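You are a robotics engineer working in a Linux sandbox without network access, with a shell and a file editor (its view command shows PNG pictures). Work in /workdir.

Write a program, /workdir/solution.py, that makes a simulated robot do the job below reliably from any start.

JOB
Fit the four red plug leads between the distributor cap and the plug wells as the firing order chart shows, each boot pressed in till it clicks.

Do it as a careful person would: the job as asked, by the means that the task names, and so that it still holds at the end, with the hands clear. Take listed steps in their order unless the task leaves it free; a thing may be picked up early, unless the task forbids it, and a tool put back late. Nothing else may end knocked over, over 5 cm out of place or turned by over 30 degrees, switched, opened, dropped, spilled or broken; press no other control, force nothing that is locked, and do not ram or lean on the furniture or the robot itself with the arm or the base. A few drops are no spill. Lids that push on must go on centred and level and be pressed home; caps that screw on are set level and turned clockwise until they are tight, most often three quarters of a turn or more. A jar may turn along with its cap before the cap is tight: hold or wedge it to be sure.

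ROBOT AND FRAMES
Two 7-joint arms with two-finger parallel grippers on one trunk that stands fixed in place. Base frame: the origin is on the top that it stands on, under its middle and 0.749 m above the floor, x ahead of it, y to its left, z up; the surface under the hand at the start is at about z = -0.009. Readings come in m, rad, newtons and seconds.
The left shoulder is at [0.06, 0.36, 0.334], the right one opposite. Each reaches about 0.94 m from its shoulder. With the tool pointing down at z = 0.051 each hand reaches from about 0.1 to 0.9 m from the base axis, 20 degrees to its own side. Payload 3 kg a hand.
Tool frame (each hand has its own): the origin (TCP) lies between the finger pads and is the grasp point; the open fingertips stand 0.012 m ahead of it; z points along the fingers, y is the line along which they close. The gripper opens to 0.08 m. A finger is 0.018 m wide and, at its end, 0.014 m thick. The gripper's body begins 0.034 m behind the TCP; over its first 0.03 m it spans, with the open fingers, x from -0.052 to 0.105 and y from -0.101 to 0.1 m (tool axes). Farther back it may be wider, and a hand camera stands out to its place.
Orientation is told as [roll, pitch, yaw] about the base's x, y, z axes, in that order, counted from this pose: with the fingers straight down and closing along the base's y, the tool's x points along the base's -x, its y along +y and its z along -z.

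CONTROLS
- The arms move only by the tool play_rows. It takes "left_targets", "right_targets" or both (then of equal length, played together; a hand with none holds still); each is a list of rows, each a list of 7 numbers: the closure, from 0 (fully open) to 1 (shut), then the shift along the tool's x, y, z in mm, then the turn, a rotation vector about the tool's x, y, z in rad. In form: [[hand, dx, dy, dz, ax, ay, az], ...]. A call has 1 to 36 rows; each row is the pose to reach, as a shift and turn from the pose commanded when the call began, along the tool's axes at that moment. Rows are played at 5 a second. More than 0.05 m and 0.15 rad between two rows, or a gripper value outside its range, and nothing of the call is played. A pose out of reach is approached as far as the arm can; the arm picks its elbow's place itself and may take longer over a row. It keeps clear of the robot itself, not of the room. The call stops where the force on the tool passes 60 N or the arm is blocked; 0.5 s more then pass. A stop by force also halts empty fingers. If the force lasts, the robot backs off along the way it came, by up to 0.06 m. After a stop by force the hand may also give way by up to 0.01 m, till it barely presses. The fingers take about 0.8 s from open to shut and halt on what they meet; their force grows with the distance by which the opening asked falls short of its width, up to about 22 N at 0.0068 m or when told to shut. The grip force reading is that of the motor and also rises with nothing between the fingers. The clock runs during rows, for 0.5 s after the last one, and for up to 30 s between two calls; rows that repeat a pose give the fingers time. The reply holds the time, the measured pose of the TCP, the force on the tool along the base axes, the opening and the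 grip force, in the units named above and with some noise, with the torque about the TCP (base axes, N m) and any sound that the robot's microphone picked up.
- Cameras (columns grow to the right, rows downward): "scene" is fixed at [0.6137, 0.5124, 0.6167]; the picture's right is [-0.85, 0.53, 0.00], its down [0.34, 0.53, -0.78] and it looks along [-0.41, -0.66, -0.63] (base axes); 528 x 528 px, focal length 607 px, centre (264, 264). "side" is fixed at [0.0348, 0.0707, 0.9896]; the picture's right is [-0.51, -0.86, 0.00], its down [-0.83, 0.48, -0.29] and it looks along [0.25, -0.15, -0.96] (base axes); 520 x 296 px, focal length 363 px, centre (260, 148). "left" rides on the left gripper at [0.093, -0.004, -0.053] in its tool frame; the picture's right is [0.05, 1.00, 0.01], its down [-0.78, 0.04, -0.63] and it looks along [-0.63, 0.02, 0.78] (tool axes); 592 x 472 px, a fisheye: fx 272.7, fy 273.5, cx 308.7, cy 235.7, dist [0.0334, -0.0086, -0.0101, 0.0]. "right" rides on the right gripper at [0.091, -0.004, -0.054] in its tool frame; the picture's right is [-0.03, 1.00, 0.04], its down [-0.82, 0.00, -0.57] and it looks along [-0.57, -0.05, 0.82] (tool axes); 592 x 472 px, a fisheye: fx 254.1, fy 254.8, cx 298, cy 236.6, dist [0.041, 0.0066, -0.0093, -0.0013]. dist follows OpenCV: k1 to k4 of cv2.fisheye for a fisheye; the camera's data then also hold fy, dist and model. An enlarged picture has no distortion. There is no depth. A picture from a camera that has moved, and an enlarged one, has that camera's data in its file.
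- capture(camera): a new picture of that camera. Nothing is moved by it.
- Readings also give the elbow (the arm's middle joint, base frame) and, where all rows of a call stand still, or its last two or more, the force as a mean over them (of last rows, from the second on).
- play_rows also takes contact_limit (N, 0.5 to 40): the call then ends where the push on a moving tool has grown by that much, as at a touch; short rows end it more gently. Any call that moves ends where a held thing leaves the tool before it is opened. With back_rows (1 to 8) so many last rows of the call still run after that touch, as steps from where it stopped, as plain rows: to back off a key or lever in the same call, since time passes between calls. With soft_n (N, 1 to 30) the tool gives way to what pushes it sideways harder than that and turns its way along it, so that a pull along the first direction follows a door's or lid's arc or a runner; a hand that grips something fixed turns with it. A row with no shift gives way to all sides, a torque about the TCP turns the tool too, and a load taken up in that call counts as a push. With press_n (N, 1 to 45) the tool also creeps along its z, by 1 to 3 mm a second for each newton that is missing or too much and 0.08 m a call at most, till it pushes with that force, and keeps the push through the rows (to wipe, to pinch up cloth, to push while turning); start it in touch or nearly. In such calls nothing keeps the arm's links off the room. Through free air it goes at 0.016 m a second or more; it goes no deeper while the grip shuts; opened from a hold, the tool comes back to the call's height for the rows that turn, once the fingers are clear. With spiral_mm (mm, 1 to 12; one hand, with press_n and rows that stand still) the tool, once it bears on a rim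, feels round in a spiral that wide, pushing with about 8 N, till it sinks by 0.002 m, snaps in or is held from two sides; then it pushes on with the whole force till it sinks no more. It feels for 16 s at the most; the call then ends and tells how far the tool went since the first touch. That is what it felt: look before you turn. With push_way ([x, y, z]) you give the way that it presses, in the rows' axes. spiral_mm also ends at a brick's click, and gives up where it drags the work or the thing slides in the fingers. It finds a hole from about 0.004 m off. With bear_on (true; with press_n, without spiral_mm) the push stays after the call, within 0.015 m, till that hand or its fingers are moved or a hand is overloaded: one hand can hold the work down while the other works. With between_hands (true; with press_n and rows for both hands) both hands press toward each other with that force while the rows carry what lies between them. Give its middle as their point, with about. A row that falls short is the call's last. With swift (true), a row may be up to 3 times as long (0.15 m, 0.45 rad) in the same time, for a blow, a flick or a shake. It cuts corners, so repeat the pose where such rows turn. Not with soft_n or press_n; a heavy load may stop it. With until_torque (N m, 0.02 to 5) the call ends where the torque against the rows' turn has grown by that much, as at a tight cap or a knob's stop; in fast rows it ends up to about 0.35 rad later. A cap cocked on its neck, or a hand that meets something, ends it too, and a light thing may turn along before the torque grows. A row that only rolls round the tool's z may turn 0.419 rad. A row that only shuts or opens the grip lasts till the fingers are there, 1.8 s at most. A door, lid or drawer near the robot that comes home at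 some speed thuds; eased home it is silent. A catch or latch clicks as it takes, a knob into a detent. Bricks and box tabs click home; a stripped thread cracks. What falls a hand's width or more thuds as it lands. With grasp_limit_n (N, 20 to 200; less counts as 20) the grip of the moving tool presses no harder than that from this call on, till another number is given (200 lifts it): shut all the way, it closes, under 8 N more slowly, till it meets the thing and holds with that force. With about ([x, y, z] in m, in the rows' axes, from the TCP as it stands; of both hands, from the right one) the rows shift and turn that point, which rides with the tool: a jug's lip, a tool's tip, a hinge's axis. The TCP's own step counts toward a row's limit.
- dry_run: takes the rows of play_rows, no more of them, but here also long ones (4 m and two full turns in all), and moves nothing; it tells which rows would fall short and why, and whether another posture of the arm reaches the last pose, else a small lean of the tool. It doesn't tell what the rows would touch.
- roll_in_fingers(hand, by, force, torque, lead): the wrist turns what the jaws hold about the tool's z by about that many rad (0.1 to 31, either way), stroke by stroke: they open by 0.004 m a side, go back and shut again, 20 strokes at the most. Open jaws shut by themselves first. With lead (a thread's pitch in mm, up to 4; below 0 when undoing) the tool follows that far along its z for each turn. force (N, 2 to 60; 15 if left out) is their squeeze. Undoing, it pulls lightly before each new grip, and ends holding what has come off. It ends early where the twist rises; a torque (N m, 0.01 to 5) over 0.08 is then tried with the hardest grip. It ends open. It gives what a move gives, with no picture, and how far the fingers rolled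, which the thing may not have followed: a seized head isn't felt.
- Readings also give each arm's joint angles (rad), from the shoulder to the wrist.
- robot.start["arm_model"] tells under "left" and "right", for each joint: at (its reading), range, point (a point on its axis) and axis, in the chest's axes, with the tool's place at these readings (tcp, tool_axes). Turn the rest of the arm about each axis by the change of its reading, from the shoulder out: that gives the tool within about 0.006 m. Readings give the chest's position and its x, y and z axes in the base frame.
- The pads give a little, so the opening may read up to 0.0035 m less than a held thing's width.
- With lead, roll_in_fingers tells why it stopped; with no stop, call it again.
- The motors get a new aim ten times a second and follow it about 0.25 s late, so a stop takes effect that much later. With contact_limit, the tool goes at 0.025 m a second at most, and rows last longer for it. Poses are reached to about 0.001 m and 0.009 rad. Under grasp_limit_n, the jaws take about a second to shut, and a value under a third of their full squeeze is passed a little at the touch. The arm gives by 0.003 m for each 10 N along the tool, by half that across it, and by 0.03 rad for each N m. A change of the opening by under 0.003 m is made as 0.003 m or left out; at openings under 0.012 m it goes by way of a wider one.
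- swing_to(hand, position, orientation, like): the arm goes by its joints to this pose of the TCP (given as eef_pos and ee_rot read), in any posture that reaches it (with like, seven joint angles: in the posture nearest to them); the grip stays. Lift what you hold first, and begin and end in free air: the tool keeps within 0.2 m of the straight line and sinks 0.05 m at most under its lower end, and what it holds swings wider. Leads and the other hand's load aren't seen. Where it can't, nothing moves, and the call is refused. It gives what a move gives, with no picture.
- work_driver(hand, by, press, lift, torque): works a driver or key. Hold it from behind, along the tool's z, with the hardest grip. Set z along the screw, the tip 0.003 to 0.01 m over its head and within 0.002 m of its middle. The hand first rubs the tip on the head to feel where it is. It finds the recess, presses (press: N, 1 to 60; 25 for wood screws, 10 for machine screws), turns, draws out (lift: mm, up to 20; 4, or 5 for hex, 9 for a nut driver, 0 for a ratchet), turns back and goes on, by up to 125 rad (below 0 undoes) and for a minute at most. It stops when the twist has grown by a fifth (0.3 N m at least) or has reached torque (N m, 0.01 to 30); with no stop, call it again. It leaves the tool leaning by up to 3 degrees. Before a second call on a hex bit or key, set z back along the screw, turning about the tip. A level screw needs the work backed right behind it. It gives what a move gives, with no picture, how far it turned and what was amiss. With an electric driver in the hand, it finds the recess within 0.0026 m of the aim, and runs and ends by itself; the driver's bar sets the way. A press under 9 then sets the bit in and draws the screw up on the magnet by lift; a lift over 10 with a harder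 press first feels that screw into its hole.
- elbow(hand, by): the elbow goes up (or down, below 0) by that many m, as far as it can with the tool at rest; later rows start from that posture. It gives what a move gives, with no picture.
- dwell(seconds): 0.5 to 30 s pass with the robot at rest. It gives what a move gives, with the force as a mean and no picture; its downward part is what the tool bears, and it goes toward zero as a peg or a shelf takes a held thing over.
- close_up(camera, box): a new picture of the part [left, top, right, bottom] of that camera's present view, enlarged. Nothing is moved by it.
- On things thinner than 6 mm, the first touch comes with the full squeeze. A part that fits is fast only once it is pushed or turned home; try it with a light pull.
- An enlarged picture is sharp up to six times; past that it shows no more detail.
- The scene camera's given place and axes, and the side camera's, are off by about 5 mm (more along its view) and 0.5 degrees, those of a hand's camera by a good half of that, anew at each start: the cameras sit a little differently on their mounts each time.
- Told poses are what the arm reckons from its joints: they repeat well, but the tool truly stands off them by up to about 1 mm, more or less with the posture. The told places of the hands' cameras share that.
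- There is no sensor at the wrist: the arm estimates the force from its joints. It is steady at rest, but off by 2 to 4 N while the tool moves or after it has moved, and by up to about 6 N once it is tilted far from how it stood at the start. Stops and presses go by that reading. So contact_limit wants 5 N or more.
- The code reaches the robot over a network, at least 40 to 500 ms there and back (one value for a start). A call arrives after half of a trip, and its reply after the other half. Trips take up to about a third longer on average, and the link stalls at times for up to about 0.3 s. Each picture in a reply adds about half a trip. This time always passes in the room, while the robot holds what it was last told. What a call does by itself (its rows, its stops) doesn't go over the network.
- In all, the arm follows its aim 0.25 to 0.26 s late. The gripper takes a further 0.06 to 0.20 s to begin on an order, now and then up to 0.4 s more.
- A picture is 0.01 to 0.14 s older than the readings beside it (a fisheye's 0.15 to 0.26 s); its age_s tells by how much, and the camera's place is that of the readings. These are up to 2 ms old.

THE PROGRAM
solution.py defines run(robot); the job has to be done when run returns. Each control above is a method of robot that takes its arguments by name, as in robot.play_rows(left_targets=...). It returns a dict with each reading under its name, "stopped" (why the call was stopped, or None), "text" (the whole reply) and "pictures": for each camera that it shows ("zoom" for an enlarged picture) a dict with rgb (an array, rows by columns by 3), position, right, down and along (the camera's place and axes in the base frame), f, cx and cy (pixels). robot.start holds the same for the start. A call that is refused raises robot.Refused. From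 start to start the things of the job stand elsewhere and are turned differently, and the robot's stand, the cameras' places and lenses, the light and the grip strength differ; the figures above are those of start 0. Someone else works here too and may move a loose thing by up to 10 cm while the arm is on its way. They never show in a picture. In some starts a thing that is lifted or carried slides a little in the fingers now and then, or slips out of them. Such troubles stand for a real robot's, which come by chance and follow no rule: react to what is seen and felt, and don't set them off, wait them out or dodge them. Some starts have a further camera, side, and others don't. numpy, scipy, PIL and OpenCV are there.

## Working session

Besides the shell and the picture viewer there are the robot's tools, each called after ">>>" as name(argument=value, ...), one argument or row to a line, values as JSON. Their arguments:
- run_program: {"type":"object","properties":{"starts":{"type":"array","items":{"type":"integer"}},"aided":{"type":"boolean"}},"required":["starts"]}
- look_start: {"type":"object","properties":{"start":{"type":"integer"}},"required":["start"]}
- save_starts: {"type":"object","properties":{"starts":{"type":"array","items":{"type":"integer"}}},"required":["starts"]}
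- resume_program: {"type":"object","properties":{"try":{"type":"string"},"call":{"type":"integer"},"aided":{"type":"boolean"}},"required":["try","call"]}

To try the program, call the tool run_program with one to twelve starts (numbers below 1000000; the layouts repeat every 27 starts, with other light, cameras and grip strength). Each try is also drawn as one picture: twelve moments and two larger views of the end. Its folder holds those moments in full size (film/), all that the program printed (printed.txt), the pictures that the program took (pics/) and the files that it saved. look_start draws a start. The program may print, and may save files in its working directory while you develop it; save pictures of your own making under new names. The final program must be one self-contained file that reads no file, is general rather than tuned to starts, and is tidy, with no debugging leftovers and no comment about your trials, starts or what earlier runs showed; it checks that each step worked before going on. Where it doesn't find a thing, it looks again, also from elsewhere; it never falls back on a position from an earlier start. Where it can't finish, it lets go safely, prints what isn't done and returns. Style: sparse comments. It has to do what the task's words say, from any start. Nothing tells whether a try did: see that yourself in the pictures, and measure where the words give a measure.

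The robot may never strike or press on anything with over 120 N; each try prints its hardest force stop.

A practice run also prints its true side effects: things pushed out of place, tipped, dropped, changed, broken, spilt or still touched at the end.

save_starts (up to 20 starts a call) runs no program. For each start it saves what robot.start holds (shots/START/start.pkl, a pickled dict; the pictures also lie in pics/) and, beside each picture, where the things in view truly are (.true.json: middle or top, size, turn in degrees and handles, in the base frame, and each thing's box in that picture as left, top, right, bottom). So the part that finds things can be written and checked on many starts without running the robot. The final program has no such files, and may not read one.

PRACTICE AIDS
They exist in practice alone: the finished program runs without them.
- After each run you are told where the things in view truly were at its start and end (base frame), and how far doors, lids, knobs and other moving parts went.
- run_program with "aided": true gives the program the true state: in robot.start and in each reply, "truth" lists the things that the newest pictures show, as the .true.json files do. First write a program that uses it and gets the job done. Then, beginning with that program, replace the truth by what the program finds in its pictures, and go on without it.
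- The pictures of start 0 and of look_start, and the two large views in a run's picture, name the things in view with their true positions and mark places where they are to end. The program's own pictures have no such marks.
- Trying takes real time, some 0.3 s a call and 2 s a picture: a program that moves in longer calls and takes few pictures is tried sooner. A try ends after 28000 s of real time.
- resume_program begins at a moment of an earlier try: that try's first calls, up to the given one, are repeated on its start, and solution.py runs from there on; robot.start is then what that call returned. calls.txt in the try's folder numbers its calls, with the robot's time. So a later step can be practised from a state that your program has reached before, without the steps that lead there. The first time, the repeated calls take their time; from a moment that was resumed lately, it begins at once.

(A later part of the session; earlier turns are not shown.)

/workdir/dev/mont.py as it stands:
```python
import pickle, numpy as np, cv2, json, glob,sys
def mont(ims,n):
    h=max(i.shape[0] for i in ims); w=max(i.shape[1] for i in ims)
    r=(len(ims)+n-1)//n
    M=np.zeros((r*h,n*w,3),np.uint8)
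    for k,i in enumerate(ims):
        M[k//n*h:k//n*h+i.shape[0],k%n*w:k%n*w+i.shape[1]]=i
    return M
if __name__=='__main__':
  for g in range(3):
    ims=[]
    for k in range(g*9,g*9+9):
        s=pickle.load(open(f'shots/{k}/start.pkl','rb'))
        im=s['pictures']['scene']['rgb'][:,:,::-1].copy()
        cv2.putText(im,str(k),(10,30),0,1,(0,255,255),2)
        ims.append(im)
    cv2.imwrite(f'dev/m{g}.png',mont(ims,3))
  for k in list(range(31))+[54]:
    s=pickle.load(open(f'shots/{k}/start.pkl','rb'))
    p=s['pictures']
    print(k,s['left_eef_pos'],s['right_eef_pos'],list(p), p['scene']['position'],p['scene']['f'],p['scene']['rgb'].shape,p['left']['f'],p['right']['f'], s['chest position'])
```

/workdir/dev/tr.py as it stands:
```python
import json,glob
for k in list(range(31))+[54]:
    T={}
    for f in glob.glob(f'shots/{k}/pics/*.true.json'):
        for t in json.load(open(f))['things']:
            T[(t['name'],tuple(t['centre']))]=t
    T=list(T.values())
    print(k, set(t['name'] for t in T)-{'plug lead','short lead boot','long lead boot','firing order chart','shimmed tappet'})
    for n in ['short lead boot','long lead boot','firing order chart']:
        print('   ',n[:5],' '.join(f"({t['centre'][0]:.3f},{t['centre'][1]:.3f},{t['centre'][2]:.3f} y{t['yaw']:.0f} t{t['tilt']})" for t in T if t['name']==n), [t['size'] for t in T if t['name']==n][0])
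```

```bash
cd /workdir && sed -i "s/\[t\['size'\] for t in T if t\['name'\]==n\]\[0\]/[t['size'] for t in T if t['name']==n][:1]/" dev/tr.py && python3 dev/tr.py | tail -n +17 | grep -v '^[0-9]* {' | cut -c1-200; ls -R runs/003_start0; head -60 runs/003_start0/printed.txt | cut -c1-600; cat runs/003_start0/calls.txt | cut -c1-200
```

```text
4 set()
    short (0.128,0.242,0.001 y7 t90) (0.167,0.359,0.001 y8 t90) (0.234,0.234,0.001 y5 t90) (0.293,0.251,0.001 y3 t90) [[0.017, 0.017, 0.049]]
    long  (0.182,-0.208,0.003 y7 t90) (0.231,-0.090,0.003 y8 t90) (0.270,-0.218,0.003 y5 t90) (0.317,-0.203,0.003 y3 t90) [[0.023, 0.023, 0.078]]
    firin (0.611,-0.007,0.119 y-81 t0) [[0.401, 0.184, 0.253]]
5 set()
    short (0.119,0.220,0.005 y13 t90) (0.187,0.193,0.005 y14 t90) (0.239,0.173,0.005 y14 t90) (0.275,0.287,0.005 y12 t90) [[0.016, 0.016, 0.045]]
    long  (0.218,-0.217,0.007 y13 t90) (0.294,-0.243,0.007 y14 t90) (0.346,-0.263,0.007 y14 t90) (0.369,-0.152,0.007 y12 t90) [[0.021, 0.021, 0.072]]
    firin (0.640,-0.041,0.136 y-83 t0) [[0.439, 0.201, 0.277]]
    short (0.145,0.044,-0.002 y21 t90) (0.191,0.169,-0.002 y14 t90) (0.188,0.264,-0.002 y18 t90) (0.278,0.133,-0.002 y19 t90) [[0.017, 0.017, 0.048]]
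    long  (0.305,-0.379,0.000 y21 t90) (0.302,-0.269,0.000 y14 t90) (0.328,-0.166,0.000 y18 t90) (0.429,-0.294,0.000 y19 t90) [[0.022, 0.022, 0.076]]
    firin (0.654,-0.016,0.126 y-73 t0) [[0.43, 0.197, 0.272]]
7 set()
    short (0.142,0.170,0.004 y2 t90) (0.200,0.222,0.004 y0 t90) (0.242,0.214,0.004 y0 t90) (0.285,0.285,0.004 y3 t90) [[0.016, 0.016, 0.045]]
    long  (0.159,-0.278,0.006 y2 t90) (0.202,-0.226,0.006 y0 t90) (0.245,-0.234,0.006 y0 t90) (0.311,-0.162,0.006 y3 t90) [[0.021, 0.021, 0.071]]
    firin (0.565,-0.090,0.133 y-88 t0) [[0.432, 0.198, 0.273]]
8 set()
    short (0.202,0.333,0.006 y-4 t90) (0.209,0.243,0.006 y7 t90) (0.270,0.242,0.006 y7 t90) (0.327,0.279,0.006 y7 t90) [[0.017, 0.017, 0.048]]
    long  (0.167,-0.118,0.008 y-4 t90) (0.263,-0.206,0.008 y7 t90) (0.323,-0.206,0.008 y7 t90) (0.379,-0.170,0.008 y7 t90) [[0.022, 0.022, 0.076]]
    firin (0.620,0.154,0.140 y-77 t0) [[0.451, 0.207, 0.285]]
    short (0.168,0.301,-0.002 y2 t90) (0.216,0.324,-0.002 y-2 t90) (0.278,0.205,-0.002 y-5 t90) (0.333,0.310,-0.002 y0 t90) [[0.017, 0.017, 0.047]]
    long  (0.187,-0.150,0.001 y2 t90) (0.227,-0.127,0.001 y-176 t90) (0.239,-0.245,0.001 y-4 t90) (0.334,-0.142,0.001 y0 t90) [[0.022, 0.022, 0.075]]
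    firin (0.633,-0.002,0.123 y-91 t0) [[0.42, 0.192, 0.265]]
10 set()
    short (0.180,0.493,0.002 y-1 t90) (0.270,0.470,0.002 y-6 t90) (0.286,0.298,0.003 y173 t93) (0.369,0.481,0.002 y-6 t90) [[0.016, 0.016, 0.045]]
    long  (0.175,0.045,0.004 y-1 t90) (0.221,0.025,0.004 y-6 t90) (0.356,-0.130,0.004 y30 t89) (0.303,0.038,0.004 y-7 t90) [[0.021, 0.021, 0.071]]
    firin (0.626,0.110,0.137 y-96 t0) [[0.45, 0.207, 0.285]]
    short (0.257,0.262,0.000 y-17 t89) (0.171,0.172,0.000 y-3 t90) (0.259,0.147,0.000 y-5 t90) (0.305,0.200,0.000 y-4 t90) [[0.016, 0.016, 0.045]]
    long  (0.085,-0.149,0.002 y153 t89) (0.171,-0.276,0.002 y0 t90) (0.221,-0.300,0.002 y-5 t90) (0.272,-0.248,0.002 y-4 t90) [[0.021, 0.021, 0.072]]
    firin (0.587,-0.027,0.119 y-101 t0) [[0.4, 0.183, 0.253]]
12 set()
    short (0.288,0.302,0.002 y-18 t90) (0.272,0.217,0.002 y-3 t90) (0.327,0.204,0.002 y-6 t90) (0.388,0.183,0.002 y-7 t90) [[0.018, 0.018, 0.051]]
    long  (0.141,-0.130,0.004 y-20 t90) (0.235,-0.238,0.004 y-6 t90) (0.279,-0.249,0.004 y-6 t90) (0.331,-0.270,0.004 y-7 t90) [[0.023, 0.023, 0.081]]
    firin (0.671,-0.111,0.116 y-97 t0) [[0.39, 0.179, 0.246]]
13 set()
    short (0.219,0.237,0.000 y-3 t90) (0.204,0.153,0.008 y16 t92) (0.255,0.167,0.000 y11 t90) (0.292,0.207,0.000 y12 t90) [[0.018, 0.018, 0.051]]
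    long  (0.195,-0.218,0.003 y-3 t90) (0.298,-0.292,0.003 y13 t90) (0.344,-0.280,0.003 y11 t90) (0.390,-0.238,0.003 y12 t90) [[0.023, 0.023, 0.081]]
    firin (0.626,0.049,0.134 y-78 t0) [[0.45, 0.206, 0.284]]
    short (0.278,0.256,-0.002 y-8 t90) (0.124,0.096,-0.002 y38 t90) (0.192,0.175,-0.002 y17 t87) (0.302,0.141,-0.002 y11 t90) [[0.016, 0.016, 0.045]]
    long  (0.185,-0.182,0.000 y-24 t86) (0.262,-0.319,0.000 y5 t90) (0.308,-0.254,0.000 y5 t90) (0.391,-0.297,0.000 y11 t90) [[0.02, 0.02, 0.071]]
    firin (0.581,0.069,0.118 y-77 t0) [[0.403, 0.185, 0.254]]
    short (0.197,0.267,0.004 y-9 t90) (0.279,0.282,0.004 y-9 t90) (0.251,0.117,0.011 y12 t94) (0.316,0.173,0.004 y0 t90) [[0.018, 0.018, 0.052]]
    long  (0.123,-0.184,0.006 y-9 t90) (0.212,-0.169,0.006 y-8 t90) (0.248,-0.339,0.006 y-1 t90) (0.313,-0.284,0.006 y0 t90) [[0.024, 0.024, 0.082]]
    firin (0.617,0.053,0.137 y-99 t0) [[0.449, 0.206, 0.284]]
    short (0.216,0.236,0.002 y-13 t90) (0.272,0.150,0.002 y-9 t90) (0.374,0.251,0.003 y145 t93) (0.325,0.140,0.003 y-19 t94) [[0.018, 0.018, 0.051]]
    long  (0.117,-0.208,0.005 y-13 t90) (0.199,-0.299,0.005 y-9 t90) (0.071,-0.090,0.005 y-47 t90) (0.224,-0.304,0.006 y166 t92) [[0.023, 0.023, 0.08]]
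    firin (0.617,-0.061,0.133 y-101 t0) [[0.438, 0.201, 0.277]]
    short (0.068,0.124,0.005 y20 t90) (0.171,0.204,0.005 y12 t90) (0.237,0.124,0.005 y11 t90) (0.261,0.263,0.005 y13 t90) [[0.017, 0.017, 0.047]]
    long  (0.226,-0.298,0.008 y20 t90) (0.263,-0.237,0.008 y12 t90) (0.322,-0.319,0.008 y11 t90) (0.361,-0.177,0.008 y13 t90) [[0.022, 0.022, 0.074]]
    firin (0.572,0.096,0.131 y-71 t0) [[0.421, 0.193, 0.266]]
    short (0.096,0.189,0.008 y13 t90) (0.157,0.207,0.008 y13 t90) (0.247,0.112,0.008 y7 t90) (0.284,0.176,0.008 y9 t90) [[0.017, 0.017, 0.049]]
    long  (0.198,-0.252,0.010 y13 t90) (0.258,-0.234,0.010 y13 t90) (0.303,-0.337,0.010 y7 t90) (0.357,-0.271,0.010 y9 t90) [[0.022, 0.022, 0.077]]
    firin (0.634,-0.064,0.134 y-78 t0) [[0.424, 0.194, 0.268]]
    short (0.203,0.311,-0.002 y-2 t90) (0.257,0.252,-0.002 y-1 t90) (0.296,0.273,-0.002 y0 t90) (0.346,0.215,-0.002 y0 t90) [[0.016, 0.016, 0.045]]
    long  (0.189,-0.137,0.001 y-2 t90) (0.247,-0.196,0.001 y-1 t90) (0.295,-0.175,0.001 y0 t90) (0.345,-0.233,0.001 y0 t90) [[0.021, 0.021, 0.071]]
    firin (0.655,0.050,0.120 y-87 t0) [[0.407, 0.187, 0.257]]
20 set()
    short (0.195,0.221,0.001 y-5 t90) (0.262,0.337,0.001 y-2 t90) (0.276,0.158,0.001 y-3 t90) (0.351,0.148,0.001 y-4 t90) [[0.018, 0.018, 0.05]]
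    long  (0.154,-0.232,0.003 y-5 t90) (0.245,-0.118,0.003 y-2 t90) (0.254,-0.297,0.003 y-3 t90) (0.320,-0.306,0.003 y-4 t90) [[0.023, 0.023, 0.08]]
    firin (0.606,-0.092,0.122 y-97 t0) [[0.41, 0.188, 0.259]]
21 set()
    short (0.245,0.290,0.006 y-13 t90) (0.276,0.431,0.006 y-5 t90) (0.307,0.290,0.006 y4 t90) (0.390,0.482,0.006 y-5 t90) [[0.017, 0.017, 0.048]]
    long  (0.140,-0.150,0.008 y-13 t90) (0.237,-0.020,0.008 y-5 t90) (0.342,-0.162,0.008 y5 t90) (0.354,0.030,0.008 y-4 t90) [[0.022, 0.022, 0.077]]
    firin (0.671,0.193,0.125 y-87 t0) [[0.4, 0.184, 0.253]]
    short (0.025,0.215,-0.001 y25 t90) (0.090,0.125,-0.001 y22 t90) (0.121,0.140,-0.001 y29 t90) (0.085,0.245,-0.001 y33 t90) [[0.016, 0.016, 0.046]]
    long  (0.214,-0.192,0.001 y25 t90) (0.286,-0.279,0.001 y27 t90) (0.340,-0.252,0.001 y29 t90) (0.329,-0.133,0.001 y33 t90) [[0.021, 0.021, 0.073]]
    firin (0.555,0.083,0.116 y-65 t0) [[0.394, 0.18, 0.249]]
23 set()
    short (0.163,0.112,0.000 y2 t90) (0.270,0.312,0.000 y-5 t90) (0.066,0.131,0.000 y38 t87) (0.200,0.277,0.000 y23 t89) [[0.017, 0.017, 0.048]]
    long  (0.181,-0.339,0.002 y2 t90) (0.160,-0.122,0.007 y-37 t86) (0.232,-0.267,0.002 y-2 t90) (0.323,-0.155,0.002 y-170 t89) [[0.022, 0.022, 0.076]]
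    firin (0.628,-0.066,0.127 y-86 t0) [[0.428, 0.196, 0.27]]
    short (0.099,0.175,0.001 y19 t90) (0.182,0.260,0.001 y13 t90) (0.225,0.261,0.001 y13 t90) (0.285,0.336,0.001 y9 t90) [[0.017, 0.017, 0.049]]
    long  (0.248,-0.254,0.003 y19 t90) (0.281,-0.182,0.003 y13 t90) (0.324,-0.181,0.003 y13 t90) (0.357,-0.112,0.003 y9 t90) [[0.022, 0.022, 0.078]]
    firin (0.601,0.187,0.125 y-85 t0) [[0.42, 0.193, 0.266]]
    short (0.256,0.268,-0.001 y-19 t90) (0.163,0.223,-0.001 y-3 t90) (0.261,0.189,-0.001 y-3 t90) (0.343,0.305,-0.001 y-7 t90) [[0.017, 0.017, 0.049]]
    long  (0.097,-0.156,0.002 y-24 t89) (0.189,-0.230,0.002 y0 t90) (0.238,-0.264,0.002 y-3 t90) (0.287,-0.145,0.002 y-7 t90) [[0.022, 0.022, 0.078]]
    firin (0.621,-0.051,0.115 y-95 t0) [[0.393, 0.18, 0.248]]
26 set()
    short (0.124,-0.099,-0.002 y36 t90) (0.070,0.083,-0.002 y33 t90) (0.152,0.008,-0.002 y33 t90) (0.189,0.026,-0.002 y37 t90) [[0.016, 0.016, 0.045]]
    long  (0.389,-0.460,0.000 y36 t90) (0.317,-0.291,0.000 y33 t90) (0.393,-0.370,0.000 y33 t90) (0.460,-0.330,0.000 y37 t90) [[0.021, 0.021, 0.071]]
    firin (0.508,0.076,0.120 y-65 t0) [[0.411, 0.188, 0.26]]
    short (0.225,0.207,-0.001 y-6 t90) (0.254,0.100,-0.001 y-9 t90) (0.295,0.041,-0.001 y173 t92) (0.379,0.189,-0.001 y156 t89) [[0.016, 0.016, 0.044]]
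    long  (0.178,-0.238,0.001 y-6 t90) (0.181,-0.342,0.001 y-9 t90) (0.295,-0.401,0.001 y13 t89) (0.281,-0.240,0.002 y3 t91) [[0.02, 0.02, 0.07]]
    firin (0.591,-0.137,0.121 y-103 t0) [[0.411, 0.188, 0.26]]
28 set()
    short (0.190,0.361,0.004 y-6 t90) (0.335,0.346,0.004 y-18 t90) (0.233,0.244,0.004 y-1 t90) (0.337,0.214,0.004 y-2 t90) [[0.016, 0.016, 0.045]]
    long  (0.143,-0.084,0.006 y-6 t90) (0.205,-0.083,0.006 y-27 t86) (0.274,-0.198,0.006 y-1 t90) (0.318,-0.233,0.006 y-2 t90) [[0.02, 0.02, 0.071]]
    firin (0.625,0.200,0.134 y-75 t0) [[0.434, 0.199, 0.274]]
    short (0.096,0.091,0.001 y15 t90) (0.203,0.290,0.001 y4 t90) (0.134,0.159,0.001 y38 t90) (0.235,0.183,0.001 y14 t90) [[0.018, 0.018, 0.052]]
    long  (0.214,-0.351,0.004 y15 t90) (0.227,-0.166,0.004 y-3 t89) (0.304,-0.256,0.004 y7 t90) (0.352,-0.259,0.004 y15 t90) [[0.024, 0.024, 0.082]]
    firin (0.591,0.050,0.124 y-86 t0) [[0.414, 0.19, 0.262]]
    short (0.137,0.116,0.005 y6 t90) (0.247,0.311,0.005 y0 t90) (0.189,0.152,0.005 y13 t90) (0.268,0.130,0.005 y11 t90) [[0.017, 0.017, 0.049]]
    long  (0.187,-0.335,0.008 y6 t90) (0.194,-0.136,0.008 y-28 t86) (0.287,-0.289,0.008 y12 t90) (0.353,-0.315,0.008 y11 t90) [[0.022, 0.022, 0.077]]
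    firin (0.616,0.000,0.134 y-83 t0) [[0.433, 0.198, 0.273]]
    short (0.225,0.207,-0.001 y-6 t90) (0.254,0.100,-0.001 y-9 t90) (0.292,0.038,-0.001 y6 t91) (0.374,0.188,-0.001 y-25 t90) [[0.016, 0.016, 0.044]]
    long  (0.178,-0.238,0.001 y-6 t90) (0.182,-0.342,0.001 y-9 t90) (0.295,-0.403,0.001 y14 t90) (0.265,-0.242,0.010 y2 t95) [[0.02, 0.02, 0.07]]
    firin (0.591,-0.137,0.121 y-103 t0) [[0.411, 0.188, 0.26]]
runs/003_start0:
calls.txt
film
film.png
pics
printed.txt
solution.py

runs/003_start0/film:
00_0s.png
01_0s.png
02_0s.png
03_7s.png
04_7s.png
05_7s.png
06_7s.png
07_7s.png
08_7s.png
09_9s.png
10_9s.png
11_9s.png

runs/003_start0/pics:
000_left.json
000_left.png
000_right.json
000_right.png
000_scene.json
000_scene.png
000_side.json
000_side.png
001_zoom.json
001_zoom.png
002_zoom.json
002_zoom.png
003_zoom.json
003_zoom.png
004_zoom.json
004_zoom.png
005_zoom.json
005_zoom.png
006_zoom.json
006_zoom.png
007_zoom.json
007_zoom.png
008_zoom.json
008_zoom.png
['plug lead', 'short lead boot', 'long lead boot', 'plug lead', 'short lead boot', 'long lead boot', 'plug lead', 'short lead boot', 'long lead boot', 'plug lead', 'short lead boot', 'long lead boot', 'firing order chart', 'shimmed tappet', 'shimmed tappet', 'shimmed tappet']
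6.00 times; it has an f, cx and cy of its own
{'position': array([0.6137, 0.5124, 0.6167]), 'right': array([-0.8463,  0.5327,  0.    ]), 'down': array([ 0.3352,  0.5325, -0.7773]), 'along': array([-0.414 , -0.6578, -0.6292]), 'f': 3643.8, 'cx': -546.0, 'cy': -606.0, 'age_s': 0.098} (528, 528, 3)
{'position': array([ 0.3221, -0.3825,  0.3425]), 'right': array([ 0.0259,  0.9987, -0.0452]), 'down': array([0.8217, 0.0045, 0.57  ]), 'along': array([ 0.5695, -0.0519, -0.8204]), 'f': 553.6, 'cx': -434.0, 'cy': 504.6, 'age_s': 0.183} (592, 592, 3)
{'position': array([ 0.3221, -0.3825,  0.3425]), 'right': array([ 0.026 ,  0.9987, -0.0451]), 'down': array([0.8217, 0.0044, 0.5699]), 'along': array([ 0.5694, -0.052 , -0.8204]), 'f': 848.8, 'cx': 286.2, 'cy': 1089.2, 'age_s': 0.172} (592, 592, 3)
{'position': array([ 0.3221, -0.3825,  0.3425]), 'right': array([ 0.0259,  0.9987, -0.0452]), 'down': array([0.8217, 0.0044, 0.57  ]), 'along': array([ 0.5694, -0.0519, -0.8204]), 'f': 309.9, 'cx': 290.3, 'cy': 527.6, 'age_s': 0.185} (592, 592, 3)
time_s: 7.1
left_eef_pos: [0.3849, 0.0226, 0.3364]
left_ee_rot: [0.0, -0.002, 0.002]
left_ft_force: [0.8, 1.7, 0.5]
left_torque: [-0.18, 0.13, -0.14]
left_width: 0.0799
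left_gripper_force: 0.2
left_joint angles: [0.599, -0.244, 0.197, 2.325, 0.052, 1.056, 0.764]
left_elbow: [0.053, 0.3458, 0.6602]
right_eef_pos: [0.414, -0.3782, 0.2894]
right_ee_rot: [0.0, 0.0, 0.0]
right_ft_force: [-0.1, 0.2, 0.4]
right_torque: [0.0, -0.01, -0.02]
right_width: 0.0799
right_gripper_force: 0.0
right_joint angles: [-0.127, -0.557, 0.075, 2.73, 0.049, 0.969, -0.091]
right_elbow: [-0.0362, -0.3418, 0.646]
left joints allow a turn about the tool's z of: [4.538, -1.396]
chest position: [-0.0, 0.0, 0.3338]
chest axes: [[1.0, 0.0, 0.0], [0.0, 1.0, 0.0], [0.0, 0.0, 1.0]]
['stopped', 'text', 'time_s', 'left_eef_pos', 'left_ee_rot', 'left_ft_force', 'left_torque', 'left_width', 'left_gripper_force', 'left_joint angles', 'left_elbow', 'right_eef_pos', 'right_ee_rot', 'right_ft_force', 'right_torque', 'right_width', 'right_gripper_force', 'right_joint angles', 'right_elbow', "left joints allow a turn about the tool's z of", 'chest position', 'chest axes', 'truth', 'pictures'] []
left hand would fall short: row 2 (row 2: the arm would meet the robot's body; short by 0.273 m and 0.0 rad; another posture of the arm reaches the last pose)
['stopped', 'text', 'left hand would fall short', 'truth', 'pictures']
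time_s: 8.9
left_eef_pos: [0.3854, 0.0224, 0.3367]
left_ee_rot: [0.0, 0.0, 0.0]
left_ft_force: [0.8, 1.3, 0.8]
left_mean force: [0.9, 1.47, 0.8]
left_torque: [-0.16, 0.1, -0.15]
left_width: 0.0799
left_gripper_force: 0.1
left_joint angles: [0.597, -0.243, 0.195, 2.321, 0.054, 1.059, 0.761]
left_elbow: [0.053, 0.3451, 0.6601]
right_eef_pos: [0.414, -0.3782, 0.2894]
right_ee_rot: [0.0, 0.0, 0.0]
right_ft_force: [-0.1, 0.2, 0.6]
right_mean force: [-0.07, 0.23, 0.52]
right_torque: [-0.01, 0.0, -0.02]
right_width: 0.0799
right_gripper_force: 0.1
right_joint angles: [-0.127, -0.557, 0.075, 2.73, 0.049, 0.969, -0.091]
right_elbow: [-0.036, -0.3409, 0.6461]
chest position: [-0.0, 0.0, 0.3338]
chest axes: [[1.0, 0.0, 0.0], [0.0, 1.0, 0.0], [0.0, 0.0, 1.0]]
['stopped', 'text', 'time_s', 'left_eef_pos', 'left_ee_rot', 'left_ft_force', 'left_mean force', 'left_torque', 'left_width', 'left_gripper_force', 'left_joint angles', 'left_elbow', 'right_eef_pos', 'right_ee_rot', 'right_ft_force', 'right_mean force', 'right_torque', 'right_width', 'right_gripper_force', 'right_joint angles', 'right_elbow', 'chest position', 'chest axes', 'truth', 'pictures']
1 0.3 s close_up
2 0.9 s close_up
3 1.5 s close_up
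4 2.1 s close_up
5 2.8 s close_up
6 3.6 s close_up
7 4.2 s close_up
8 5.0 s close_up
9 7.1 s play_rows
10 7.5 s dry_run
11 8.9 s dwell
```

```bash
cd /workdir && cat > dev/mm.py <<'E'
import sys,cv2,os
sys.path.insert(0,'/workdir/dev')
from mont import mont
out,n=sys.argv[1],int(sys.argv[2]); sc=float(os.environ.get('SC',1))
ims=[]
for f in sys.argv[3:]:
    i=cv2.imread(f)
    if sc!=1: i=cv2.resize(i,None,fx=sc,fy=sc,interpolation=cv2.INTER_AREA)
    cv2.putText(i,os.path.basename(f)[:-4],(5,15),0,.5,(0,255,255),1); ims.append(i)
cv2.imwrite(out,mont(ims,n))
E
python3 dev/mm.py dev/v.png 3 runs/003_start0/pics/00[1-6]_zoom.png
```

```text
(no output)
```

View /workdir/dev/v.png

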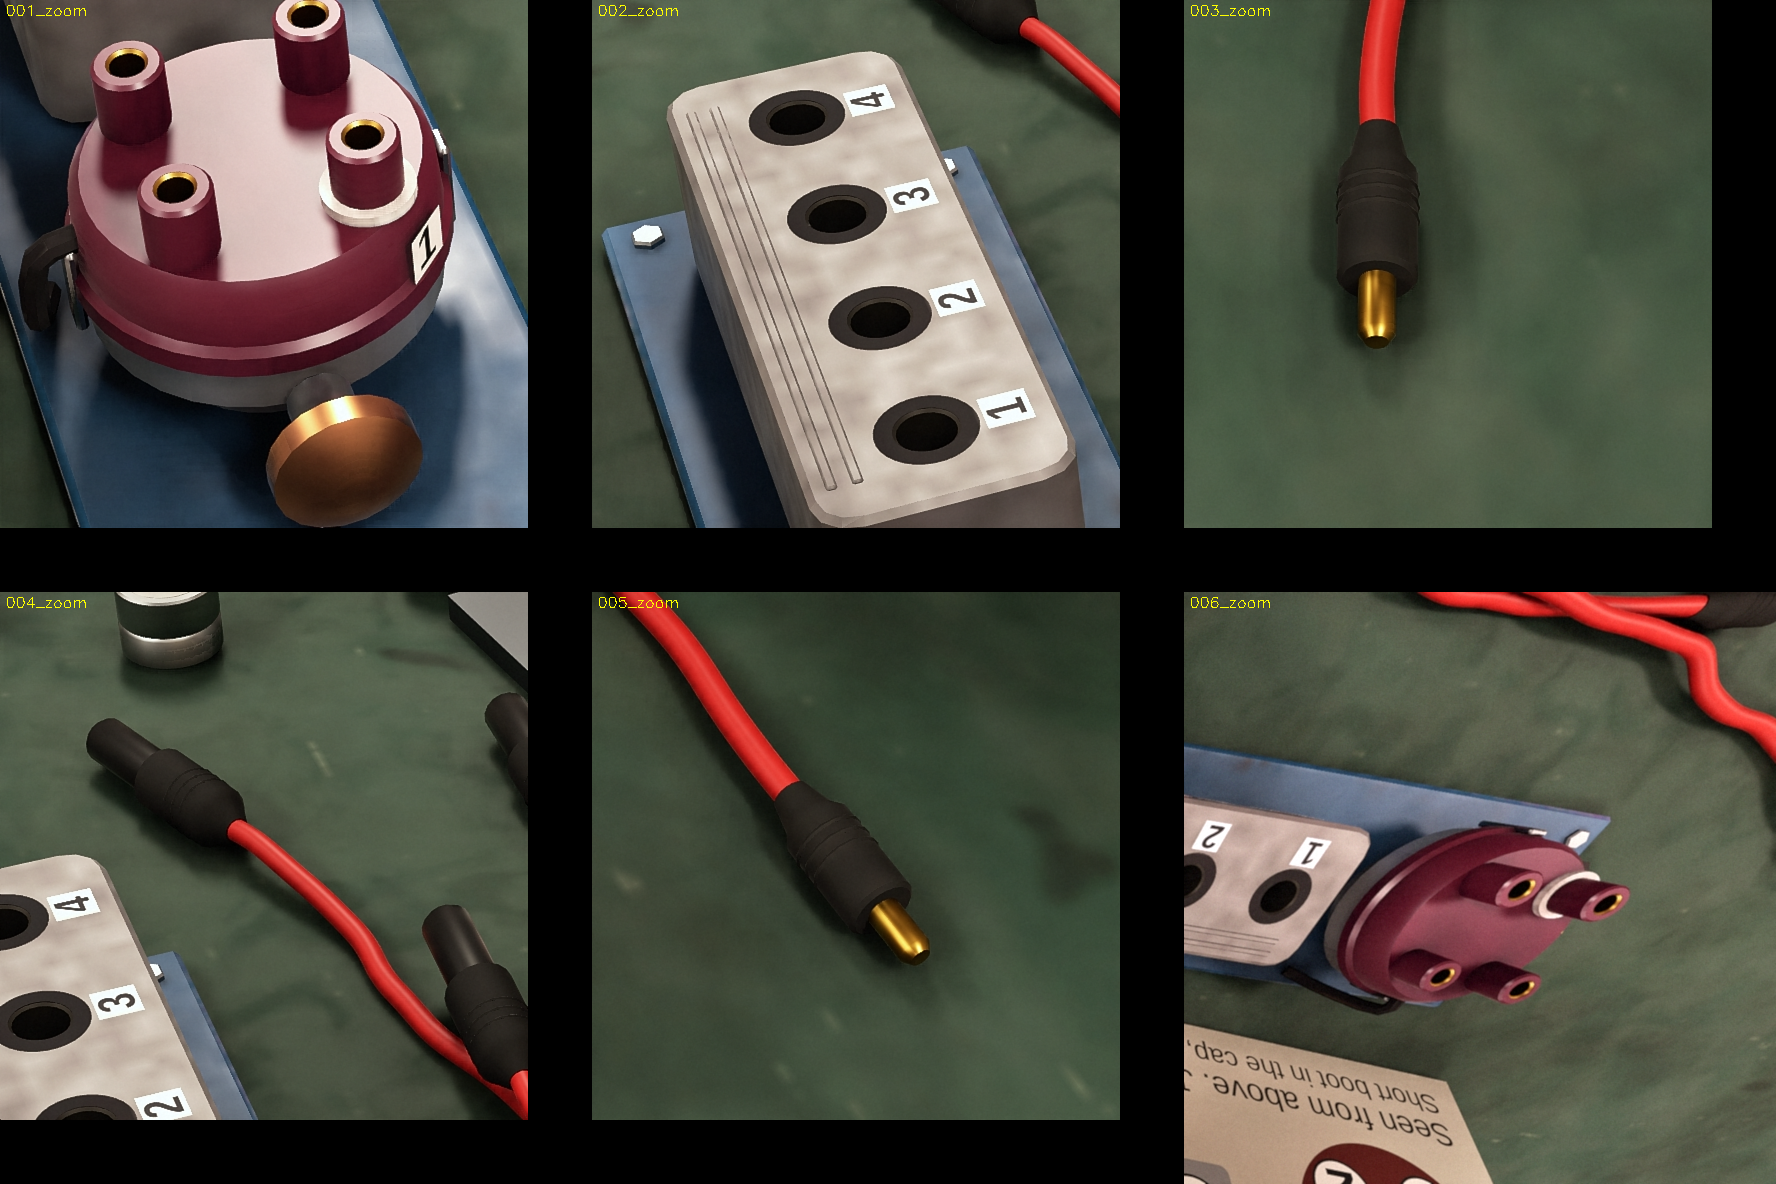

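View /workdir/runs/003_start0/film.png

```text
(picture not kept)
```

```bash
cd /workdir && cat > dev/lib0.py <<'E'
import pickle
import numpy as np, cv2
from scipy.spatial.transform import Rotation as Rot
R0=np.diag([-1.,1,-1]); UP=np.array([0,0,1.])
def unit(v):
    v=np.asarray(v,float); return v/np.linalg.norm(v)
def rv(R): return Rot.from_matrix(R).as_rotvec()
def rm(v): return Rot.from_rotvec(v).as_matrix()
def frame(z,x):
    z=unit(z); x=unit(np.asarray(x,float)-np.dot(x,z)*z); return np.column_stack([x,np.cross(z,x),z])
def project(c,P):
    q=(np.atleast_2d(P)-c['position'])@np.column_stack([c['right'],c['down'],c['along']])
    if c.get('model')=='fisheye':
        r=np.hypot(q[:,0],q[:,1]); t=np.arctan2(r,q[:,2]); k=c['dist']
        s=t*(1+k[0]*t**2+k[1]*t**4+k[2]*t**6+k[3]*t**8)/np.maximum(r,1e-9)
    else: s=1/q[:,2]
    return np.column_stack([c['cx']+c['f']*q[:,0]*s,c['cy']+c.get('fy',c['f'])*q[:,1]*s])
class Rig:
    def __init__(s,robot):
        s.r=robot; s.last=robot.start; s.cmd={h:s.pose(h) for h in('left','right')}
        s.g={h:(0. if robot.start[h+'_width']>.07 else 1.) for h in('left','right')}; s.log=[]
    def pose(s,h):
        return Rot.from_euler('xyz',s.last[h+'_ee_rot']).as_matrix()@R0,np.array(s.last[h+'_eef_pos'])
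    def say(s,h,tag):
        l=s.last; R,p=s.pose(h); Rc,pc=s.cmd[h]
        extra=[x for x in l['text'].split('\n') if not x.startswith(('left_','right_','chest','time_s','left joints','right joints'))]
        print(tag,l['time_s'],l['stopped'],'p',p,'err',np.round((p-pc)*1e3,1),np.round(rv(R@Rc.T),3),'F',l[h+'_ft_force'],'w',l[h+'_width'],l[h+'_gripper_force'],'q',l[h+'_joint angles'],extra)
    def move(s,h,R=None,p=None,g=None,step=.03,turn=.12,hold=0,tag='',**kw):
        Rc,pc=s.cmd[h]; R=Rc if R is None else R; p=pc if p is None else np.asarray(p,float)
        if g is not None: s.g[h]=g
        w=rv(Rc.T@R); n=max(1,int(np.ceil(max(np.linalg.norm(p-pc)/step,np.linalg.norm(w)/turn))))
        path=[(Rc@rm(w*i/n),pc+(p-pc)*i/n) for i in range(1,n+1)]+[(R,p)]*hold
        while path:
            part,path=path[:36],path[36:]; Rc,pc=s.cmd[h]
            rows=[[s.g[h],*map(float,Rc.T@(b-pc)*1e3),*map(float,rv(Rc.T@a))] for a,b in part]
            s.last=s.r.play_rows(**{h+'_targets':rows},**kw); s.cmd[h]=part[-1]
            s.say(h,tag)
            if s.last['stopped'] or 'press_n' in kw: s.cmd[h]=s.pose(h); return False
        return True
    def swing(s,h,R,p,like=None):
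        kw={} if like is None else {'like':list(map(float,like))}
        s.last=s.r.swing_to(hand=h,position=list(map(float,p)),orientation=list(map(float,Rot.from_matrix(R@R0).as_euler('xyz'))),**kw)
        s.cmd[h]=(R,np.asarray(p,float)); s.say(h,'swing')
    def keep(s,r,k,tag):
        c=dict(r['pictures'][k]); c['tag']=tag; c['truth']=r.get('truth'); c['pose']={h:s.pose(h) for h in('left','right')}
        s.log.append(c); pickle.dump(s.log,open('log.pkl','wb')); return c
    def cap(s,cam,tag=''): return s.keep(s.r.capture(camera=cam),cam,tag)
    def zoom(s,cam,box,tag=''): return s.keep(s.r.close_up(camera=cam,box=[int(round(b)) for b in box]),'zoom',tag)
    def zoomat(s,cam,c,P,half,tag=''):
        u,v=project(c,P)[0]; H,W=c['rgb'].shape[:2]
        u=np.clip(u,half,W-half); v=np.clip(v,half,H-half)
        return s.zoom(cam,[u-half,v-half,u+half,v+half],tag)
E
cat > dev/e1.py <<'E'
def run(robot):
    g=Rig(robot)
    sc=robot.start['pictures']['scene']
    g.move('right',frame([0,0,-1],[0,-1,0]),[.35,-.35,.36])
    Rl=frame([-.55,0,-.83],[-1,0,0])
    for p in ([.33,0,.22],[.3,-.1,.2],[.25,0.05,.16]):
        g.move('left',Rl,p,hold=2)
        c=g.cap('left')
        g.zoomat('left',c,[.44,0,.07],60)
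        g.zoomat('left',c,[.40,-.16,.06],110)
    g.move('left',R0,[.35,-.05,.2],hold=2)
    c=g.cap('right')
    g.zoomat('right',c,[.33,-.05,.26],100)
    g.move('right',frame([0,.55,-.83],[0,-1,0]),[.35,-.35,.30],hold=2)
    c=g.cap('right')
    g.zoomat('right',c,[.33,-.05,.26],100)
    g.move('left',frame([0,0,-1],[0,1,0]),[.35,-.0,.2],hold=2)
    g.zoomat('right',c,[.35,-.0,.26],100)
    g.move('left',frame([0,0,-1],[0,1,0]),[.35,-.0,.2],g=.8,hold=4)
    g.zoomat('right',c,[.35,-.0,.22],40)
    g.cap('right')
E
cat dev/lib0.py dev/e1.py > solution.py
```

```text
(no output)
```

>>> run_program(
  starts=[0],
  aided=true,
)

```text
start 0: the program ran to its end; ended at 33 s after 24 calls; force stops 0; side effects: none; picture: runs/004_start0/film.png
truly, at the start (base frame, m): plug lead middle [0.203, -0.009, -0.004]; short lead boot middle [0.225, 0.207, -0.001], turned -6.0 degrees; long lead boot middle [0.178, -0.238, 0.001], turned -6.0 degrees; plug lead middle [0.219, -0.115, -0.004]; short lead boot middle [0.254, 0.1, -0.001], turned -9.0 degrees; long lead boot middle [0.182, -0.342, 0.001], turned -9.0 degrees; plug lead middle [0.276, -0.168, -0.002]; short lead boot middle [0.295, 0.047, -0.001], turned 5.0 degrees; long lead boot middle [0.285, -0.395, 0.001], turned 11.0 degrees; plug lead middle [0.309, -0.009, -0.001]; short lead boot middle [0.4, 0.185, -0.001], turned -33.0 degrees; long lead boot middle [0.26, -0.232, 0.01], turned 0.0 degrees; firing order chart middle [0.591, -0.137, 0.121], turned -103.0 degrees; shimmed tappet middle [0.42, -0.525, 0.004], turned -53.0 degrees; shimmed tappet middle [0.306, -0.536, 0.004], turned -110.0 degrees; shimmed tappet middle [0.244, -0.484, 0.004], turned -127.0 degrees
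truly, at the end (base frame, m): plug lead middle [0.203, -0.009, -0.004]; short lead boot middle [0.225, 0.207, -0.001], turned -6.0 degrees; long lead boot middle [0.178, -0.238, 0.001], turned -6.0 degrees; plug lead middle [0.219, -0.115, -0.004]; short lead boot middle [0.254, 0.1, -0.001], turned -9.0 degrees; long lead boot middle [0.182, -0.342, 0.001], turned -9.0 degrees; plug lead middle [0.276, -0.168, -0.002]; short lead boot middle [0.295, 0.047, -0.001], turned 5.0 degrees; long lead boot middle [0.285, -0.395, 0.001], turned 11.0 degrees; plug lead middle [0.309, -0.009, -0.001]; short lead boot middle [0.4, 0.185, -0.001], turned -33.0 degrees; long lead boot middle [0.26, -0.232, 0.01], turned 0.0 degrees; firing order chart middle [0.591, -0.137, 0.121], turned -103.0 degrees; shimmed tappet middle [0.244, -0.484, 0.004], turned -127.0 degrees; shimmed tappet middle [0.42, -0.525, 0.004], turned -53.0 degrees; shimmed tappet middle [0.306, -0.536, 0.004], turned -110.0 degrees
 3.6 None p [ 0.3498 -0.3501  0.3601] err [-0.2 -0.1  0.1] [ 0.002 -0.004  0.005] F [0.2, -1.5, -1.5] w 0.0799 0.0 q [0.258, -0.894, -0.188, 2.74, -0.152, 1.285, -1.395] []
 6.5 None p [0.3298 0.     0.2205] err [-0.2  0.   0.5] [0.002 0.003 0.002] F [0.2, -0.2, 0.3] w 0.0799 0.1 q [0.567, 0.106, 0.208, 2.229, 0.398, 1.272, 0.572] []
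 10.5 None p [ 0.2997 -0.1004  0.2003] err [-0.3 -0.4  0.3] [0.002 0.003 0.002] F [0.6, 1.4, -0.7] w 0.0799 0.0 q [0.667, 0.291, 0.286, 2.054, 0.421, 1.199, 0.728] []
 14.9 None p [0.2499 0.0502 0.1597] err [-0.1  0.2 -0.3] [0.002 0.003 0.002] F [0.6, 0.2, 1.9] w 0.0799 0.0 q [0.585, -0.007, 0.257, 2.567, 0.497, 1.058, 0.49] []
 19.2 None p [ 0.3492 -0.0502  0.1999] err [-0.8 -0.2 -0.1] [ 0.002  0.002 -0.004] F [-0.3, 1.2, 0.2] w 0.0799 0.1 q [0.646, 0.063, 0.311, 2.372, -0.028, 0.712, 0.974] []
 22.7 None p [ 0.3501 -0.3502  0.3   ] err [ 0.1 -0.2  0. ] [-0.     0.002 -0.003] F [1.5, -2.1, 1.6] w 0.0799 0.0 q [0.339, -0.885, -0.632, 2.869, 0.12, 1.105, -1.709] []
 28.3 None p [ 3.500e-01 -3.000e-04  2.002e-01] err [ 0.  -0.3  0.2] [ 0.002 -0.    -0.   ] F [-0.6, -0.1, 0.7] w 0.0799 0.1 q [0.593, -0.045, 0.3, 2.505, 0.019, 0.682, -0.691] []
 31.5 None p [ 3.500e-01 -3.000e-04  2.001e-01] err [ 0.  -0.3  0.1] [0.002 0.    0.002] F [-0.8, -0.1, 0.6] w 0.0156 0.0 q [0.593, -0.045, 0.3, 2.505, 0.019, 0.682, -0.689] []
```

```bash
cd /workdir; ls runs/004_start0 runs/004_start0/pics | grep -v json | tr '\n' ' '; F=$(ls runs/004_start0/pics/*.png | grep -v 000_); SC=0.9 python3 dev/mm.py dev/v.png 3 $(echo $F | cut -d' ' -f1-9);  SC=0.9 python3 dev/mm.py dev/v2.png 3 $(echo $F | cut -d' ' -f11-)
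```

```text
runs/004_start0: calls.txt film film.png log.pkl pics printed.txt solution.py  runs/004_start0/pics: 000_left.png 000_right.png 000_scene.png 000_side.png 004_left.png 005_zoom.png 006_zoom.png 008_left.png 009_zoom.png 011_zoom.png 013_left.png 014_zoom.png 015_zoom.png 018_right.png 019_zoom.png 022_right.png 023_zoom.png 026_zoom.png 028_zoom.png 029_right.png 
```

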